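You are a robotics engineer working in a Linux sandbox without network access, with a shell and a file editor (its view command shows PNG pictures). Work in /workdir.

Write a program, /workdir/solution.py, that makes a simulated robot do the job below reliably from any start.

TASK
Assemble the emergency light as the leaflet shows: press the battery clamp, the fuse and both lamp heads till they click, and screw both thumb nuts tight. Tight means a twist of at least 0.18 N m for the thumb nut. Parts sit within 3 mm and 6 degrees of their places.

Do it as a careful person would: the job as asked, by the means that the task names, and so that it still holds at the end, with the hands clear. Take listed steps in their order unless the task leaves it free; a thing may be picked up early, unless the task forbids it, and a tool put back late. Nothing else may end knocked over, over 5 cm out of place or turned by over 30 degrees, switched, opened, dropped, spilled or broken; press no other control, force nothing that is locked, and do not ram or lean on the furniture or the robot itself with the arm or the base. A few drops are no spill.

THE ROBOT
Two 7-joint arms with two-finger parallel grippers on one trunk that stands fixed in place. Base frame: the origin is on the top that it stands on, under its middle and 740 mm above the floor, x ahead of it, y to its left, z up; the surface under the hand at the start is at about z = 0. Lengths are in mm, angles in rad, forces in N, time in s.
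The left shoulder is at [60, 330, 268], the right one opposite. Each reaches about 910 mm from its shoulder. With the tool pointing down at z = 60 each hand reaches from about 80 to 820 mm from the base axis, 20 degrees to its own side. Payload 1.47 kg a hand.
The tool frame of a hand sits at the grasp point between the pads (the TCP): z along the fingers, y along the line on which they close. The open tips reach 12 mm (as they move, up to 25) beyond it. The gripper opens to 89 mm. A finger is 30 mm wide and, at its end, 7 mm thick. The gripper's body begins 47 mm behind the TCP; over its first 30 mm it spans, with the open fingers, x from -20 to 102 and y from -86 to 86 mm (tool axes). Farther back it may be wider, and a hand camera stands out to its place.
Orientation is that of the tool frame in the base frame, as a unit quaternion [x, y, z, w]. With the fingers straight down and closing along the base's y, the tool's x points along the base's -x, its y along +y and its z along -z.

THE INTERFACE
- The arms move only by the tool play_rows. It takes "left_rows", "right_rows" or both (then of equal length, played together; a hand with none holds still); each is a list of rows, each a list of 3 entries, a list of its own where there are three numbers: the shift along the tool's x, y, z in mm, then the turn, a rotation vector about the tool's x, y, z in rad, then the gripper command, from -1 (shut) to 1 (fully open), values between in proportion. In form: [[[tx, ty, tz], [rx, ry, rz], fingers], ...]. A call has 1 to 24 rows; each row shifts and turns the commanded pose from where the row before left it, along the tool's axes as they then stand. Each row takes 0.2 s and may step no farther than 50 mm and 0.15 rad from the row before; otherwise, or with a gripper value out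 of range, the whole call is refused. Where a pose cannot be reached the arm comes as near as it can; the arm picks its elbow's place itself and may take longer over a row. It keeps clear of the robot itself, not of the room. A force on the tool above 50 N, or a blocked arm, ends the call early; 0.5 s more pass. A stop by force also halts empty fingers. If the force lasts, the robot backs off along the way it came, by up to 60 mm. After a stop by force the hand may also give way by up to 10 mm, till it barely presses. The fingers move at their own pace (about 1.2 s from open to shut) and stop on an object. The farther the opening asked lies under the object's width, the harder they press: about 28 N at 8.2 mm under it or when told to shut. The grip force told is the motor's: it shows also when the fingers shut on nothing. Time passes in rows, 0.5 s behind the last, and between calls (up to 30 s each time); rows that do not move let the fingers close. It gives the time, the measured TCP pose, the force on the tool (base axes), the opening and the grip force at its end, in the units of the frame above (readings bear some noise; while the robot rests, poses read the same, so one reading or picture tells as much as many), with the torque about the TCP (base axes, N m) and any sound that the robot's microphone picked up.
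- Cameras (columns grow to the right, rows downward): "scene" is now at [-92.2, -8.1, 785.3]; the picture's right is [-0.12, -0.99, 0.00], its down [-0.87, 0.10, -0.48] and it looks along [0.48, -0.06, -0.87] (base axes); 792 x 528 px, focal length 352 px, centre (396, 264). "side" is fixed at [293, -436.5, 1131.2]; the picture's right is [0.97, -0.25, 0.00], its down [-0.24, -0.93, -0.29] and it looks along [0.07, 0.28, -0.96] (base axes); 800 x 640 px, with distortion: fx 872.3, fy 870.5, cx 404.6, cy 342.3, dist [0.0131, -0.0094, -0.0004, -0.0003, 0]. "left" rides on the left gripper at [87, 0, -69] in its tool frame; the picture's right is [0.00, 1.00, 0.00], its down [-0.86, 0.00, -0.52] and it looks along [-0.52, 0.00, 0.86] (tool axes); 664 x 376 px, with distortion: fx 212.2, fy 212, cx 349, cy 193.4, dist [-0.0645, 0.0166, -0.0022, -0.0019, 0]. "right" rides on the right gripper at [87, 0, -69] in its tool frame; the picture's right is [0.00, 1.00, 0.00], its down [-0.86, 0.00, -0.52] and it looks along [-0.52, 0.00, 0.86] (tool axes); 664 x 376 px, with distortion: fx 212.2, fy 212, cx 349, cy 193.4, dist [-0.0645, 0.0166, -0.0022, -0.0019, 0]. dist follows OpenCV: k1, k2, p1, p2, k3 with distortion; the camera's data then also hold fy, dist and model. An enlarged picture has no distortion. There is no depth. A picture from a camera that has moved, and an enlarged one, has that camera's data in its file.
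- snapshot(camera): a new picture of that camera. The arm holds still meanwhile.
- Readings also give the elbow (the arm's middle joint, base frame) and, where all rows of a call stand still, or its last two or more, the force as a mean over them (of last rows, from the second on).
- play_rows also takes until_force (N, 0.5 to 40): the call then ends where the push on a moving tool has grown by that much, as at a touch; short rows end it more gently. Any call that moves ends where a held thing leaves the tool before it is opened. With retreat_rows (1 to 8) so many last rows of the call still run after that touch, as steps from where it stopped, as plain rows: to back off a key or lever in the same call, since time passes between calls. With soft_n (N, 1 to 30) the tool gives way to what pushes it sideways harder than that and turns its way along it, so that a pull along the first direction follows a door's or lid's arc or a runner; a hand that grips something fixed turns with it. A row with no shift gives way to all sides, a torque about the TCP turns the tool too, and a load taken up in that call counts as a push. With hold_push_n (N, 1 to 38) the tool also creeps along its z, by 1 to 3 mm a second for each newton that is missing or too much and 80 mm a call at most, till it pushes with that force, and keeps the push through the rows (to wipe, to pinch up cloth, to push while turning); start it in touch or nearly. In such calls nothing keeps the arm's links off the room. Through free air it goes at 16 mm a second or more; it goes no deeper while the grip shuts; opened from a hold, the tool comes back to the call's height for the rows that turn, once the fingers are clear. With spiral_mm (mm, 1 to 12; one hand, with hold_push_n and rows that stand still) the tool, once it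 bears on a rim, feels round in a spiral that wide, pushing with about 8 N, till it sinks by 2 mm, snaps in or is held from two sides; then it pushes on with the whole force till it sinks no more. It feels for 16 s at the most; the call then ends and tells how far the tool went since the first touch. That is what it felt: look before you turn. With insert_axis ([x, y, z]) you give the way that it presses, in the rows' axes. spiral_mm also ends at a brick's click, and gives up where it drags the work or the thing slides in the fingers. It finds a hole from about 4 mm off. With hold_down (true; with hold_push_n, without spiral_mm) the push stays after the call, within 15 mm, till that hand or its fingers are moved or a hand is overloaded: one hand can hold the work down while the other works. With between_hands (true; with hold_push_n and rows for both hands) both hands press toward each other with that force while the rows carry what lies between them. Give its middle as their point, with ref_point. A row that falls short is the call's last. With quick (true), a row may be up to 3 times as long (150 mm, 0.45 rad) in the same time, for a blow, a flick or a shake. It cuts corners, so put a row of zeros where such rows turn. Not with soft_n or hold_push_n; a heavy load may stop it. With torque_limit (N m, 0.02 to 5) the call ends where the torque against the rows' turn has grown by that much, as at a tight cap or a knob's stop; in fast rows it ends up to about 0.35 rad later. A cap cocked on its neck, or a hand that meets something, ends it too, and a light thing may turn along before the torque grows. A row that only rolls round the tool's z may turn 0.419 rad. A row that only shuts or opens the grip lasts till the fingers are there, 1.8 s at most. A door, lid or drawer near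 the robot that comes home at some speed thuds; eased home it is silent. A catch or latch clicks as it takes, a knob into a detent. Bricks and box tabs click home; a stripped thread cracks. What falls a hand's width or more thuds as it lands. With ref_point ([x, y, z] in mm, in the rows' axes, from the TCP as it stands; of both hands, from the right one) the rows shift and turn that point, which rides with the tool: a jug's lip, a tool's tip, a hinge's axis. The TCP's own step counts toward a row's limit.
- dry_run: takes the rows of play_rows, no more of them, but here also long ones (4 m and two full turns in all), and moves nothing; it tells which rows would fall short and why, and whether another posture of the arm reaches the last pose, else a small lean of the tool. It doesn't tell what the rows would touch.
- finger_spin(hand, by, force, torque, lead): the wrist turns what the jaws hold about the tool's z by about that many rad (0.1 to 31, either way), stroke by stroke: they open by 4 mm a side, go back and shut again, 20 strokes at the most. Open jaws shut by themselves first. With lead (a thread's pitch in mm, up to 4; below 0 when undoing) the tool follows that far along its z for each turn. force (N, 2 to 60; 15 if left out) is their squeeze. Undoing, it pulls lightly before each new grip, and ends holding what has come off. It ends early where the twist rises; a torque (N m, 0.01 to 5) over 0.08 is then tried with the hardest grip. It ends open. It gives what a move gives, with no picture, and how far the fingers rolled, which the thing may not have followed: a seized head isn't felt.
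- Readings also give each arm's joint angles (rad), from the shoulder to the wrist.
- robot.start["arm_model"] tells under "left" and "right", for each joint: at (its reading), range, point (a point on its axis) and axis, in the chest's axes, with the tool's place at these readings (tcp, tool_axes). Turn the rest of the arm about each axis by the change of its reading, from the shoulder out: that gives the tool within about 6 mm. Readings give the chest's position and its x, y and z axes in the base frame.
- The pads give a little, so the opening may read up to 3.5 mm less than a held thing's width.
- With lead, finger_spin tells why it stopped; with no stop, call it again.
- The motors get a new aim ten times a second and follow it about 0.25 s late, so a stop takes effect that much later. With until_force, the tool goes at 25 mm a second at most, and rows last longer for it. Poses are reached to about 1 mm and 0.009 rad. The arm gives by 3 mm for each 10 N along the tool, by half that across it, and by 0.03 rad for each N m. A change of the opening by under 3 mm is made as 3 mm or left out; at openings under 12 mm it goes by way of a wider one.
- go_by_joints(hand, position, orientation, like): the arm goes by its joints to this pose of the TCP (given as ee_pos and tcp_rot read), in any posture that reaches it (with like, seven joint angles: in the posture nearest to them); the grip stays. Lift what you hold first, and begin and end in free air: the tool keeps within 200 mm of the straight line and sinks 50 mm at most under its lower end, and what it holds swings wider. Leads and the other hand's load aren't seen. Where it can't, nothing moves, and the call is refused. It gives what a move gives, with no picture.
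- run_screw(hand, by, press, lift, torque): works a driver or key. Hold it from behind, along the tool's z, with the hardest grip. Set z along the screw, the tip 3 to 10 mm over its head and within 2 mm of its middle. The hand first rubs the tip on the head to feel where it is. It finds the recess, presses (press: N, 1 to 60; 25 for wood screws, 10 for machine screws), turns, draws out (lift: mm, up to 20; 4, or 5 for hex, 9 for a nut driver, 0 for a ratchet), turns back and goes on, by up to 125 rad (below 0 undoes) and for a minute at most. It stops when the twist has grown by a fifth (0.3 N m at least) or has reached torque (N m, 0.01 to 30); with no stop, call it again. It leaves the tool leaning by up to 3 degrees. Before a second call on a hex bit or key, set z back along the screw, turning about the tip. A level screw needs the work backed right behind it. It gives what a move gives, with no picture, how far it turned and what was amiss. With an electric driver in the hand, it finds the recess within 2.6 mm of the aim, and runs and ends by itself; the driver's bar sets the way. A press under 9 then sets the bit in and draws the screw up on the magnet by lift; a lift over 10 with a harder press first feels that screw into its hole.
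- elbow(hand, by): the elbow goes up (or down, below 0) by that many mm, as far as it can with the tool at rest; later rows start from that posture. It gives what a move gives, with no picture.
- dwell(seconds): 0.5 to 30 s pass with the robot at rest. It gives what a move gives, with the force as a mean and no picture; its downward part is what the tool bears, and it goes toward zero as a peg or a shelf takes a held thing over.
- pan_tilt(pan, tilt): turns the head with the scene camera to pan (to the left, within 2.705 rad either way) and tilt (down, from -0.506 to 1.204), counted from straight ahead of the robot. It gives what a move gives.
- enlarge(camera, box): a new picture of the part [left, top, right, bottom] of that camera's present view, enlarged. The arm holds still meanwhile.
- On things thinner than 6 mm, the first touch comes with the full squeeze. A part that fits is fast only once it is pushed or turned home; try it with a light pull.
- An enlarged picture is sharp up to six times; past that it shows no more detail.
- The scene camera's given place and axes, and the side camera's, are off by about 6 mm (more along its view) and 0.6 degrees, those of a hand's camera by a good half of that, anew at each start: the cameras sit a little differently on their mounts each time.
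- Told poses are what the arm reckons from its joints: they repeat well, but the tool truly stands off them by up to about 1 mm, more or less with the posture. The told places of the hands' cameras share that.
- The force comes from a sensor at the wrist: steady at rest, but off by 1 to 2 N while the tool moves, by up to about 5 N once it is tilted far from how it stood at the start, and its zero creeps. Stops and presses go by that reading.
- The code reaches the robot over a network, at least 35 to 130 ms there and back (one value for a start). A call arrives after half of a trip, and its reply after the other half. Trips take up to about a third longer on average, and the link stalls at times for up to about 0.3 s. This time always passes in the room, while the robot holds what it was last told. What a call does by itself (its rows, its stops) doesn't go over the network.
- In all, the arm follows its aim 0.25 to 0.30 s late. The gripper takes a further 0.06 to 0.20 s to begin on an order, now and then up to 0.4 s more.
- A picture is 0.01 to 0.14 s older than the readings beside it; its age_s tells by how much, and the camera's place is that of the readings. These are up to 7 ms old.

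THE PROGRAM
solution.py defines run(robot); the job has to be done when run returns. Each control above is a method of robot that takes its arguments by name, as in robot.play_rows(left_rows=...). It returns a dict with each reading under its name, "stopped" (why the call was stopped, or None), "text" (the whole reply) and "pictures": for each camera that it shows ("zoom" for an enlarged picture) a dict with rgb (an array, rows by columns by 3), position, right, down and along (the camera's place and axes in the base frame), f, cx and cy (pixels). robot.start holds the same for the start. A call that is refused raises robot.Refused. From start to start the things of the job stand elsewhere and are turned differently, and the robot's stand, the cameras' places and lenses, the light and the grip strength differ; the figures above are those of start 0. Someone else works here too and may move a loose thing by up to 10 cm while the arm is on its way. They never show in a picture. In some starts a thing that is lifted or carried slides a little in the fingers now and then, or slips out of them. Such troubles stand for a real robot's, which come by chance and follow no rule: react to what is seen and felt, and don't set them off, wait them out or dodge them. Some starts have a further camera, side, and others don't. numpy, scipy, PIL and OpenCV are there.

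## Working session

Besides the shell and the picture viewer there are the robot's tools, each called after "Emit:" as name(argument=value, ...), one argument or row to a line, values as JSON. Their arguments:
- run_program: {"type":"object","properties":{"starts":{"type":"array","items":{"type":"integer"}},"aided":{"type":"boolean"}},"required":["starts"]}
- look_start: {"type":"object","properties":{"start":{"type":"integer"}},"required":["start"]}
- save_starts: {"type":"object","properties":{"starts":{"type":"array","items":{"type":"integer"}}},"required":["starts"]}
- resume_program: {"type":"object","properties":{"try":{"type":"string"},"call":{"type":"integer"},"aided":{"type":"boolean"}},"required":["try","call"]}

Start 0 reads:
time_s: 0.0
left_ee_pos: [462.3, 26.6, 266.4]
left_tcp_rot: [0.0, 1.0, 0.0, 0.001]
left_wrist_force: [0.0, 0.0, 0.0]
left_moment: [0.0, 0.0, 0.0]
left_finger_gap: 88.8
left_gripper_force: 0.1
left_joint angles: [0.443, 0.093, 0.213, 1.824, -0.021, 1.227, -2.48]
left_elbow: [126.0, 287.0, 555.0]
right_ee_pos: [211.5, -581.8, 290.2]
right_tcp_rot: [0.002, 1.0, 0.001, 0.001]
right_wrist_force: [0.0, 0.0, 0.0]
right_moment: [0.0, 0.0, 0.0]
right_finger_gap: 88.8
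right_gripper_force: 0.0
right_joint angles: [-1.602, -0.717, 0.421, 2.416, 0.278, 1.405, 1.822]
right_elbow: [85.9, -173.9, 520.1]
chest position: [0.1, 0.1, 268.0]
chest axes: [[1.0, 0.0, 0.0], [0.0, 1.0, 0.0], [0.0, 0.0, 1.0]]
head pan, tilt: [-0.119, 1.065]
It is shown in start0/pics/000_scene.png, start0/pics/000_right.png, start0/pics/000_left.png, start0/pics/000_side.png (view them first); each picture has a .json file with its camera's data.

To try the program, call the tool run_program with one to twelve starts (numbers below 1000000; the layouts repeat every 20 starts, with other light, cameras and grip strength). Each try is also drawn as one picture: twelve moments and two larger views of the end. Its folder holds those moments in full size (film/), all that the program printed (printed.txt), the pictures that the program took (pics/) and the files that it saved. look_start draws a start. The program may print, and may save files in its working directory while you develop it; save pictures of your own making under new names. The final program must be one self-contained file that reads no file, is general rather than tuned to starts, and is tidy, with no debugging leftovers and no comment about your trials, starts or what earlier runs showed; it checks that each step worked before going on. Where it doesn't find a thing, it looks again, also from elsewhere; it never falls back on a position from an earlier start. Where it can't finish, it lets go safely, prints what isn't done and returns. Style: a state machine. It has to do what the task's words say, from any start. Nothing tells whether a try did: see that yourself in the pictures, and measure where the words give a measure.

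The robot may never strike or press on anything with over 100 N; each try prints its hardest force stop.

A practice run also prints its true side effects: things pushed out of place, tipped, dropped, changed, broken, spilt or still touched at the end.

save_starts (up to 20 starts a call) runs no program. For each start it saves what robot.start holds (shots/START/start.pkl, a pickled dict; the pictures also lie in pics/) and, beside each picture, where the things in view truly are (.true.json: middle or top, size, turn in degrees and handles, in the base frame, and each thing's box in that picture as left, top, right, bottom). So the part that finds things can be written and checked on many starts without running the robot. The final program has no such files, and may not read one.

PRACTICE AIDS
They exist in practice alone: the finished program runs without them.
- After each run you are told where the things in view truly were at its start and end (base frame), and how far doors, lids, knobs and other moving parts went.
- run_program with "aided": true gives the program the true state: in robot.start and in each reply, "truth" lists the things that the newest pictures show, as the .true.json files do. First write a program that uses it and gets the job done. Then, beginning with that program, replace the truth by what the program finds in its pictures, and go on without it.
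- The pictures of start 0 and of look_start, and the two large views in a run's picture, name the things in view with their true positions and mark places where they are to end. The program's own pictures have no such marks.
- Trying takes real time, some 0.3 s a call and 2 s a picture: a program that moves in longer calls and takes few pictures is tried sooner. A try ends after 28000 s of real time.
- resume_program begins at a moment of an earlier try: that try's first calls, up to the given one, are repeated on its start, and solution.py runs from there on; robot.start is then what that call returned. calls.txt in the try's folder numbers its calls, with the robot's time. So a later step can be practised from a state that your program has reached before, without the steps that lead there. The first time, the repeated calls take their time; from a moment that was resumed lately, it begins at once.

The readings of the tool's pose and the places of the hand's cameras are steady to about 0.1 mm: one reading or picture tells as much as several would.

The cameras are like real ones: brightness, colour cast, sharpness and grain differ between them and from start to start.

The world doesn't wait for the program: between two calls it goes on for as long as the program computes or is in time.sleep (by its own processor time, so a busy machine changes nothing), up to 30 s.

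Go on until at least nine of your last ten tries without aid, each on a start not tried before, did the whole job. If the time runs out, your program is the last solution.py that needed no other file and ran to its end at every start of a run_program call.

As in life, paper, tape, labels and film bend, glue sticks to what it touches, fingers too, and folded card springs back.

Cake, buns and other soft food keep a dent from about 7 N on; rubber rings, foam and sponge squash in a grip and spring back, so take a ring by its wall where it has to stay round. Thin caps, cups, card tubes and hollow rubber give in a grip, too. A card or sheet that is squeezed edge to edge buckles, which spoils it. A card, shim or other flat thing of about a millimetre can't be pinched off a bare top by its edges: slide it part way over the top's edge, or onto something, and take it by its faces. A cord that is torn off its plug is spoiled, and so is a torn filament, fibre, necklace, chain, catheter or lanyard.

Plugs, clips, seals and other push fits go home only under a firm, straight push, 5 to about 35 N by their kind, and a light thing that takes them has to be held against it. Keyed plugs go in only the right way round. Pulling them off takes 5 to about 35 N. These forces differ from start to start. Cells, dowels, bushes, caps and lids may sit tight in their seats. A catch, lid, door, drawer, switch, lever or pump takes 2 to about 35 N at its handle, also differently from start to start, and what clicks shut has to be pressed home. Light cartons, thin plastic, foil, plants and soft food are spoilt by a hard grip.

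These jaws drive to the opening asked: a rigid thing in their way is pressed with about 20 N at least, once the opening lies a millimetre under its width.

```bash
cd /workdir; ls -laR . | head -50; cat start0/pics/*.json; nproc; free -g; python3 -V
```

```text
.:
total 16
drwxr-xr-x  4 agent agent 4096 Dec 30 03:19 .
drwxr-xr-x 22 root  root  4096 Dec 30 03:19 ..
drwxr-xr-x  2 agent agent 4096 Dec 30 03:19 pics
drwxr-xr-x  3 agent agent 4096 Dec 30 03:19 start0

./pics:
total 8
drwxr-xr-x 2 agent agent 4096 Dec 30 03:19 .
drwxr-xr-x 4 agent agent 4096 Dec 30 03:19 ..

./start0:
total 12
drwxr-xr-x 3 agent agent 4096 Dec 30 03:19 .
drwxr-xr-x 4 agent agent 4096 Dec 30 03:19 ..
drwxr-xr-x 2 agent agent 4096 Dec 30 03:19 pics

./start0/pics:
total 1916
drwxr-xr-x 2 agent agent   4096 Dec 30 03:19 .
drwxr-xr-x 3 agent agent   4096 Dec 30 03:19 ..
-rw-r--r-- 1 agent agent    269 Jan  1  1970 000_left.json
-rw-r--r-- 1 agent agent 354851 Jan  1  1970 000_left.png
-rw-r--r-- 1 agent agent    270 Jan  1  1970 000_right.json
-rw-r--r-- 1 agent agent 356225 Jan  1  1970 000_right.png
-rw-r--r-- 1 agent agent    194 Jan  1  1970 000_scene.json
-rw-r--r-- 1 agent agent 534833 Jan  1  1970 000_scene.png
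-rw-r--r-- 1 agent agent    276 Jan  1  1970 000_side.json
-rw-r--r-- 1 agent agent 684497 Jan  1  1970 000_side.png
{"position": [374.6, 27.2, 335.0], "right": [-0.0001, 1.0, 0.0002], "down": [0.8555, -0.0, 0.5179], "along": [0.5179, 0.0002, -0.8555], "f": 212.2, "cx": 349.0, "cy": 193.4, "fy": 212.0, "dist": [-0.0645, 0.0166, -0.0022, -0.0019, 0], "model": "radial", "age_s": 0.031}{"position": [124.2, -581.4, 359.1], "right": [0.004, 1.0, 0.0024], "down": [0.8553, -0.0048, 0.5182], "along": [0.5182, -0.0, -0.8553], "f": 212.2, "cx": 349.0, "cy": 193.4, "fy": 212.0, "dist": [-0.0645, 0.0166, -0.0022, -0.0019, 0], "model": "radial", "age_s": 0.043}{"position": [-92.2, -8.1, 785.3], "right": [-0.1189, -0.9929, 0.0], "down": [-0.8687, 0.104, -0.4843], "along": [0.4808, -0.0576, -0.8749], "f": 352.0, "cx": 396.0, "cy": 264.0, "age_s": 0.033}{"position": [293.0, -436.5, 1131.2], "right": [0.9674, -0.2534, 0.0], "down": [-0.2429, -0.9272, -0.2853], "along": [0.0723, 0.276, -0.9584], "f": 872.3, "cx": 404.6, "cy": 342.3, "fy": 870.5, "dist": [0.0131, -0.0094, -0.0004, -0.0003, 0], "model": "radial", "age_s": 0.065}2
               total        used        free      shared  buff/cache   available
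Mem:               3           0           3           0           0           3
Swap:              0           0           0
Python 3.13.15
```

View /workdir/start0/pics/000_scene.png

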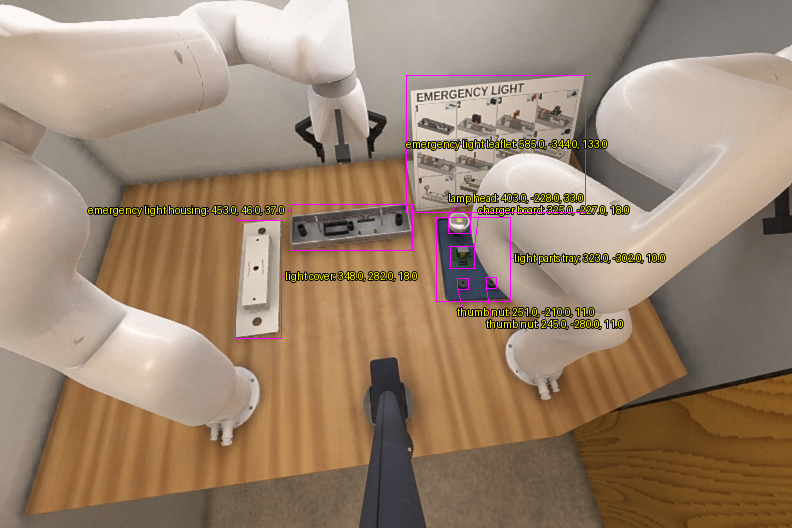

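View /workdir/start0/pics/000_side.png

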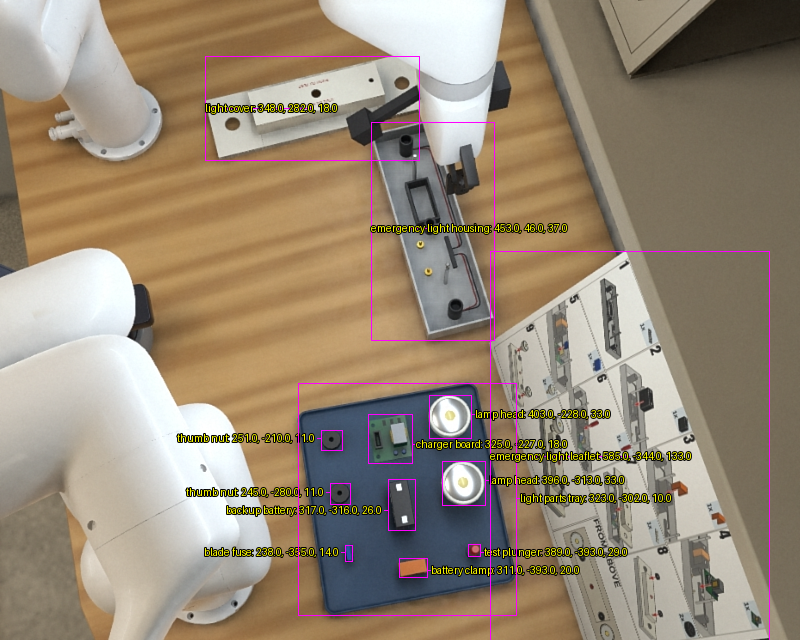

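View /workdir/start0/pics/000_left.png

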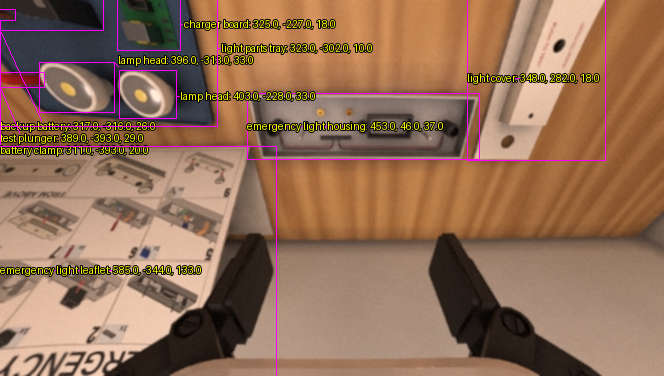

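View /workdir/start0/pics/000_right.png

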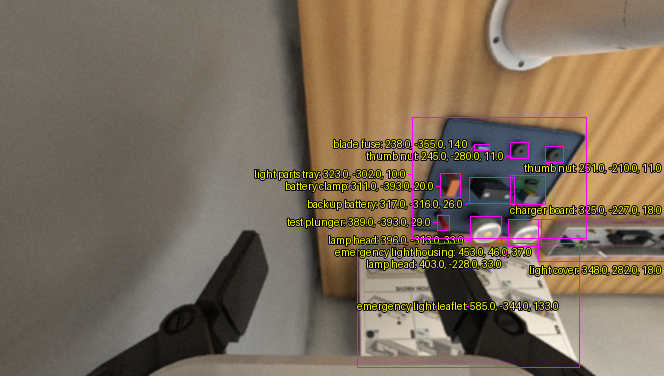

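Emit:
save_starts(
  starts=[0,1,2,3,4,5,6,7,8,9,10,11,12,13,14,15,16,17,18,19],
)

```text
shots/0: start.pkl, pics/000_scene.true.json, pics/000_right.true.json, pics/000_left.true.json, pics/000_side.true.json
shots/1: start.pkl, pics/000_scene.true.json, pics/000_right.true.json, pics/000_left.true.json, pics/000_side.true.json
shots/2: start.pkl, pics/000_scene.true.json, pics/000_right.true.json, pics/000_left.true.json, pics/000_side.true.json
shots/3: start.pkl, pics/000_scene.true.json, pics/000_right.true.json, pics/000_left.true.json, pics/000_side.true.json
shots/4: start.pkl, pics/000_scene.true.json, pics/000_right.true.json, pics/000_left.true.json, pics/000_side.true.json
shots/5: start.pkl, pics/000_scene.true.json, pics/000_right.true.json, pics/000_left.true.json, pics/000_side.true.json
shots/6: start.pkl, pics/000_scene.true.json, pics/000_right.true.json, pics/000_left.true.json, pics/000_side.true.json
shots/7: start.pkl, pics/000_scene.true.json, pics/000_right.true.json, pics/000_left.true.json, pics/000_side.true.json
shots/8: start.pkl, pics/000_scene.true.json, pics/000_right.true.json, pics/000_left.true.json, pics/000_side.true.json
shots/9: start.pkl, pics/000_scene.true.json, pics/000_right.true.json, pics/000_left.true.json, pics/000_side.true.json
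shots/10: start.pkl, pics/000_scene.true.json, pics/000_right.true.json, pics/000_left.true.json, pics/000_side.true.json
shots/11: start.pkl, pics/000_scene.true.json, pics/000_right.true.json, pics/000_left.true.json, pics/000_side.true.json
shots/12: start.pkl, pics/000_scene.true.json, pics/000_right.true.json, pics/000_left.true.json, pics/000_side.true.json
shots/13: start.pkl, pics/000_scene.true.json, pics/000_right.true.json, pics/000_left.true.json, pics/000_side.true.json
shots/14: start.pkl, pics/000_scene.true.json, pics/000_right.true.json, pics/000_left.true.json, pics/000_side.true.json
shots/15: start.pkl, pics/000_scene.true.json, pics/000_right.true.json, pics/000_left.true.json, pics/000_side.true.json
shots/16: start.pkl, pics/000_scene.true.json, pics/000_right.true.json, pics/000_left.true.json, pics/000_side.true.json
shots/17: start.pkl, pics/000_scene.true.json, pics/000_right.true.json, pics/000_left.true.json, pics/000_side.true.json
shots/18: start.pkl, pics/000_scene.true.json, pics/000_right.true.json, pics/000_left.true.json, pics/000_side.true.json
shots/19: start.pkl, pics/000_scene.true.json, pics/000_right.true.json, pics/000_left.true.json, pics/000_side.true.json
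```

```bash
cd /workdir; ls shots/0/pics; cat shots/0/pics/000_side.true.json; echo; python3 -c "
import pickle
s=pickle.load(open('shots/0/start.pkl','rb'))
for k,v in s.items():
    if k=='pictures':
        for c,p in v.items(): print(c,{a:(b if a!='rgb' else b.shape) for a,b in p.items()})
    else: print(k,':',v)
"; pip list 2>/dev/null
```

```text
000_left.json
000_left.png
000_left.true.json
000_right.json
000_right.png
000_right.true.json
000_scene.json
000_scene.png
000_scene.true.json
000_side.json
000_side.png
000_side.true.json
{"time_s": 0.0, "things": [{"name": "emergency light housing", "centre": [453.0, 46.0, 37.0], "size": [310.0, 90.0, 74.0], "yaw": -90.0, "tilt": 0, "foot_top_z": [0.0, 74.0], "box": [371, 122, 494, 340]}, {"name": "backup battery", "centre": [317.0, -316.0, 26.0], "size": [56.0, 24.0, 44.0], "yaw": -95.0, "tilt": 0, "foot_top_z": [4.0, 48.0], "box": [388, 479, 415, 530]}, {"name": "charger board", "centre": [325.0, -227.0, 18.0], "size": [56.0, 50.0, 28.0], "yaw": -95.0, "tilt": 0, "foot_top_z": [4.0, 32.0], "box": [368, 414, 412, 463]}, {"name": "test plunger", "centre": [389.0, -393.0, 29.0], "size": [12.0, 12.0, 48.0], "yaw": -95.0, "tilt": 0, "foot_top_z": [5.0, 53.0], "box": [468, 544, 480, 556]}, {"name": "light cover", "centre": [348.0, 282.0, 18.0], "size": [317.0, 97.0, 35.0], "yaw": 1.0, "tilt": 0, "foot_top_z": [0.0, 35.0], "box": [205, 56, 419, 160]}, {"name": "battery clamp", "centre": [311.0, -393.0, 20.0], "size": [16.0, 33.0, 32.0], "yaw": -95.0, "tilt": 0, "foot_top_z": [4.0, 36.0], "box": [399, 558, 427, 577]}, {"name": "blade fuse", "centre": [238.0, -355.0, 14.0], "size": [19.0, 5.0, 20.0], "yaw": -95.0, "tilt": 0, "foot_top_z": [4.0, 25.0], "box": [345, 545, 352, 561]}, {"name": "thumb nut", "centre": [251.0, -210.0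, 11.0], "size": [26.0, 26.0, 14.0], "yaw": -95.0, "tilt": 0, "foot_top_z": [4.0, 18.0], "box": [321, 430, 342, 450]}, {"name": "lamp head", "centre": [403.0, -228.0, 33.0], "size": [52.0, 52.0, 57.0], "yaw": -95.0, "tilt": 0, "foot_top_z": [4.0, 61.0], "box": [429, 395, 471, 438]}, {"name": "thumb nut", "centre": [245.0, -280.0, 11.0], "size": [26.0, 26.0, 14.0], "yaw": -95.0, "tilt": 0, "foot_top_z": [4.0, 18.0], "box": [330, 483, 350, 504]}, {"name": "lamp head", "centre": [396.0, -313.0, 33.0], "size": [52.0, 52.0, 57.0], "yaw": -95.0, "tilt": 0, "foot_top_z": [4.0, 61.0], "box": [442, 461, 485, 505]}, {"name": "light parts tray", "centre": [323.0, -302.0, 10.0], "size": [260.0, 240.0, 19.0], "yaw": -95.0, "tilt": 0, "foot_top_z": [0.0, 19.0], "box": [298, 383, 516, 615]}, {"name": "emergency light leaflet", "centre": [585.0, -344.0, 133.0], "size": [420.0, 193.0, 265.0], "yaw": -90.0, "tilt": 0, "foot_top_z": [0.0, 265.0], "box": [490, 251, 769, 662]}]}
stopped : None
text : time_s: 0.0
left_ee_pos: [462.3, 26.6, 266.4]
left_tcp_rot: [0.0, 1.0, 0.0, 0.001]
left_wrist_force: [0.0, 0.0, 0.0]
left_moment: [0.0, 0.0, 0.0]
left_finger_gap: 88.8
left_gripper_force: 0.1
left_joint angles: [0.443, 0.093, 0.213, 1.824, -0.021, 1.227, -2.48]
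left_elbow: [126.0, 287.0, 555.0]
right_ee_pos: [211.5, -581.8, 290.2]
right_tcp_rot: [0.002, 1.0, 0.001, 0.001]
right_wrist_force: [0.0, 0.0, 0.0]
right_moment: [0.0, 0.0, 0.0]
right_finger_gap: 88.8
right_gripper_force: 0.0
right_joint angles: [-1.602, -0.717, 0.421, 2.416, 0.278, 1.405, 1.822]
right_elbow: [85.9, -173.9, 520.1]
chest position: [0.1, 0.1, 268.0]
chest axes: [[1.0, 0.0, 0.0], [0.0, 1.0, 0.0], [0.0, 0.0, 1.0]]
head pan, tilt: [-0.119, 1.065]
time_s : 0.0
left_ee_pos : [462.3, 26.6, 266.4]
left_tcp_rot : [0.0, 1.0, 0.0, 0.001]
left_wrist_force : [0.0, 0.0, 0.0]
left_moment : [0.0, 0.0, 0.0]
left_finger_gap : 88.8
left_gripper_force : 0.1
left_joint angles : [0.443, 0.093, 0.213, 1.824, -0.021, 1.227, -2.48]
left_elbow : [126.0, 287.0, 555.0]
right_ee_pos : [211.5, -581.8, 290.2]
right_tcp_rot : [0.002, 1.0, 0.001, 0.001]
right_wrist_force : [0.0, 0.0, 0.0]
right_moment : [0.0, 0.0, 0.0]
right_finger_gap : 88.8
right_gripper_force : 0.0
right_joint angles : [-1.602, -0.717, 0.421, 2.416, 0.278, 1.405, 1.822]
right_elbow : [85.9, -173.9, 520.1]
chest position : [0.1, 0.1, 268.0]
chest axes : [[1.0, 0.0, 0.0], [0.0, 1.0, 0.0], [0.0, 0.0, 1.0]]
head pan, tilt : [-0.119, 1.065]
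scene {'position': array([-92.2,  -8.1, 785.3]), 'right': array([-0.1189, -0.9929,  0.    ]), 'down': array([-0.8687,  0.104 , -0.4843]), 'along': array([ 0.4808, -0.0576, -0.8749]), 'f': 352.0, 'cx': 396.0, 'cy': 264.0, 'age_s': 0.033, 'rgb': (528, 792, 3)}
right {'position': array([ 124.2, -581.4,  359.1]), 'right': array([0.004 , 1.    , 0.0024]), 'down': array([ 0.8553, -0.0048,  0.5182]), 'along': array([ 0.5182, -0.    , -0.8553]), 'f': 212.2, 'cx': 349.0, 'cy': 193.4, 'fy': 212.0, 'dist': array([-0.0645,  0.0166, -0.0022, -0.0019,  0.    ]), 'model': 'radial', 'age_s': 0.043, 'rgb': (376, 664, 3)}
left {'position': array([374.6,  27.2, 335. ]), 'right': array([-1.e-04,  1.e+00,  2.e-04]), 'down': array([ 0.8555, -0.    ,  0.5179]), 'along': array([ 5.179e-01,  2.000e-04, -8.555e-01]), 'f': 212.2, 'cx': 349.0, 'cy': 193.4, 'fy': 212.0, 'dist': array([-0.0645,  0.0166, -0.0022, -0.0019,  0.    ]), 'model': 'radial', 'age_s': 0.031, 'rgb': (376, 664, 3)}
side {'position': array([ 293. , -436.5, 1131.2]), 'right': array([ 0.9674, -0.2534,  0.    ]), 'down': array([-0.2429, -0.9272, -0.2853]), 'along': array([ 0.0723,  0.276 , -0.9584]), 'f': 872.3, 'cx': 404.6, 'cy': 342.3, 'fy': 870.5, 'dist': array([ 0.0131, -0.0094, -0.0004, -0.0003,  0.    ]), 'model': 'radial', 'age_s': 0.065, 'rgb': (640, 800, 3)}
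arm_model : {'left': {'at': [0.44296, 0.09163, 0.21276, 1.82404, -0.02094, 1.22644, -2.47994], 'range': [[-3.05433, 3.05433], [-2.02458, 2.05949], [-3.05433, 3.05433], [-0.05236, 3.15905], [-3.05433, 3.05433], [-1.65806, 3.10669], [-3.05433, 3.05433]], 'point': [[60.0, 330.0, 0.0], [60.0, 330.0, 0.0], [84.2, 318.5, 291.8], [125.7, 286.6, 287.1], [401.6, 73.6, 245.0], [401.6, 73.6, 245.0], [461.7, 26.8, 148.1]], 'axis': [[0.0, 0.0, -1.0], [0.4286, 0.9035, 0.0], [-0.0827, 0.0393, -0.9958], [0.609, 0.7929, -0.0193], [-0.743, 0.5788, 0.3361], [0.6147, 0.7888, 0.0004], [-0.0015, 0.0006, 1.0]], 'slides': [False, False, False, False, False, False, False], 'tcp': [462.0, 26.7, -1.7], 'tool_axes': [[-1.0, 0.0003, -0.0015], [0.0003, 1.0, -0.0006], [0.0015, -0.0006, -1.0]]}, 'right': {'at': [-1.60204, -0.71716, 0.42115, 2.41588, 0.27803, 1.40551, 1.82195], 'range': [[-3.05433, 3.05433], [-2.02458, 2.05949], [-3.05433, 3.05433], [-0.05236, 3.15905], [-3.05433, 3.05433], [-1.65806, 3.10669], [-3.05433, 3.05433]], 'point': [[60.0, -330.0, 0.0], [60.0, -330.0, 0.0], [66.0, -137.5, 220.9], [86.4, -174.3, 252.3], [192.6, -508.6, 269.1], [192.6, -508.6, 269.1], [211.3, -582.1, 172.0]], 'axis': [[0.0, 0.0, 1.0], [0.9995, -0.0313, 0.0], [0.0206, 0.657, 0.7536], [0.9218, 0.2794, -0.2687], [0.2415, -0.9561, -0.1657], [0.9696, 0.2445, 0.0021], [0.0017, 0.0016, -1.0]], 'slides': [False, False, False, False, False, False, False], 'tcp': [211.6, -581.9, 22.2], 'tool_axes': [[-1.0, 0.0041, -0.0017], [0.0041, 1.0, 0.0016], [0.0017, 0.0016, -1.0]]}}
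```

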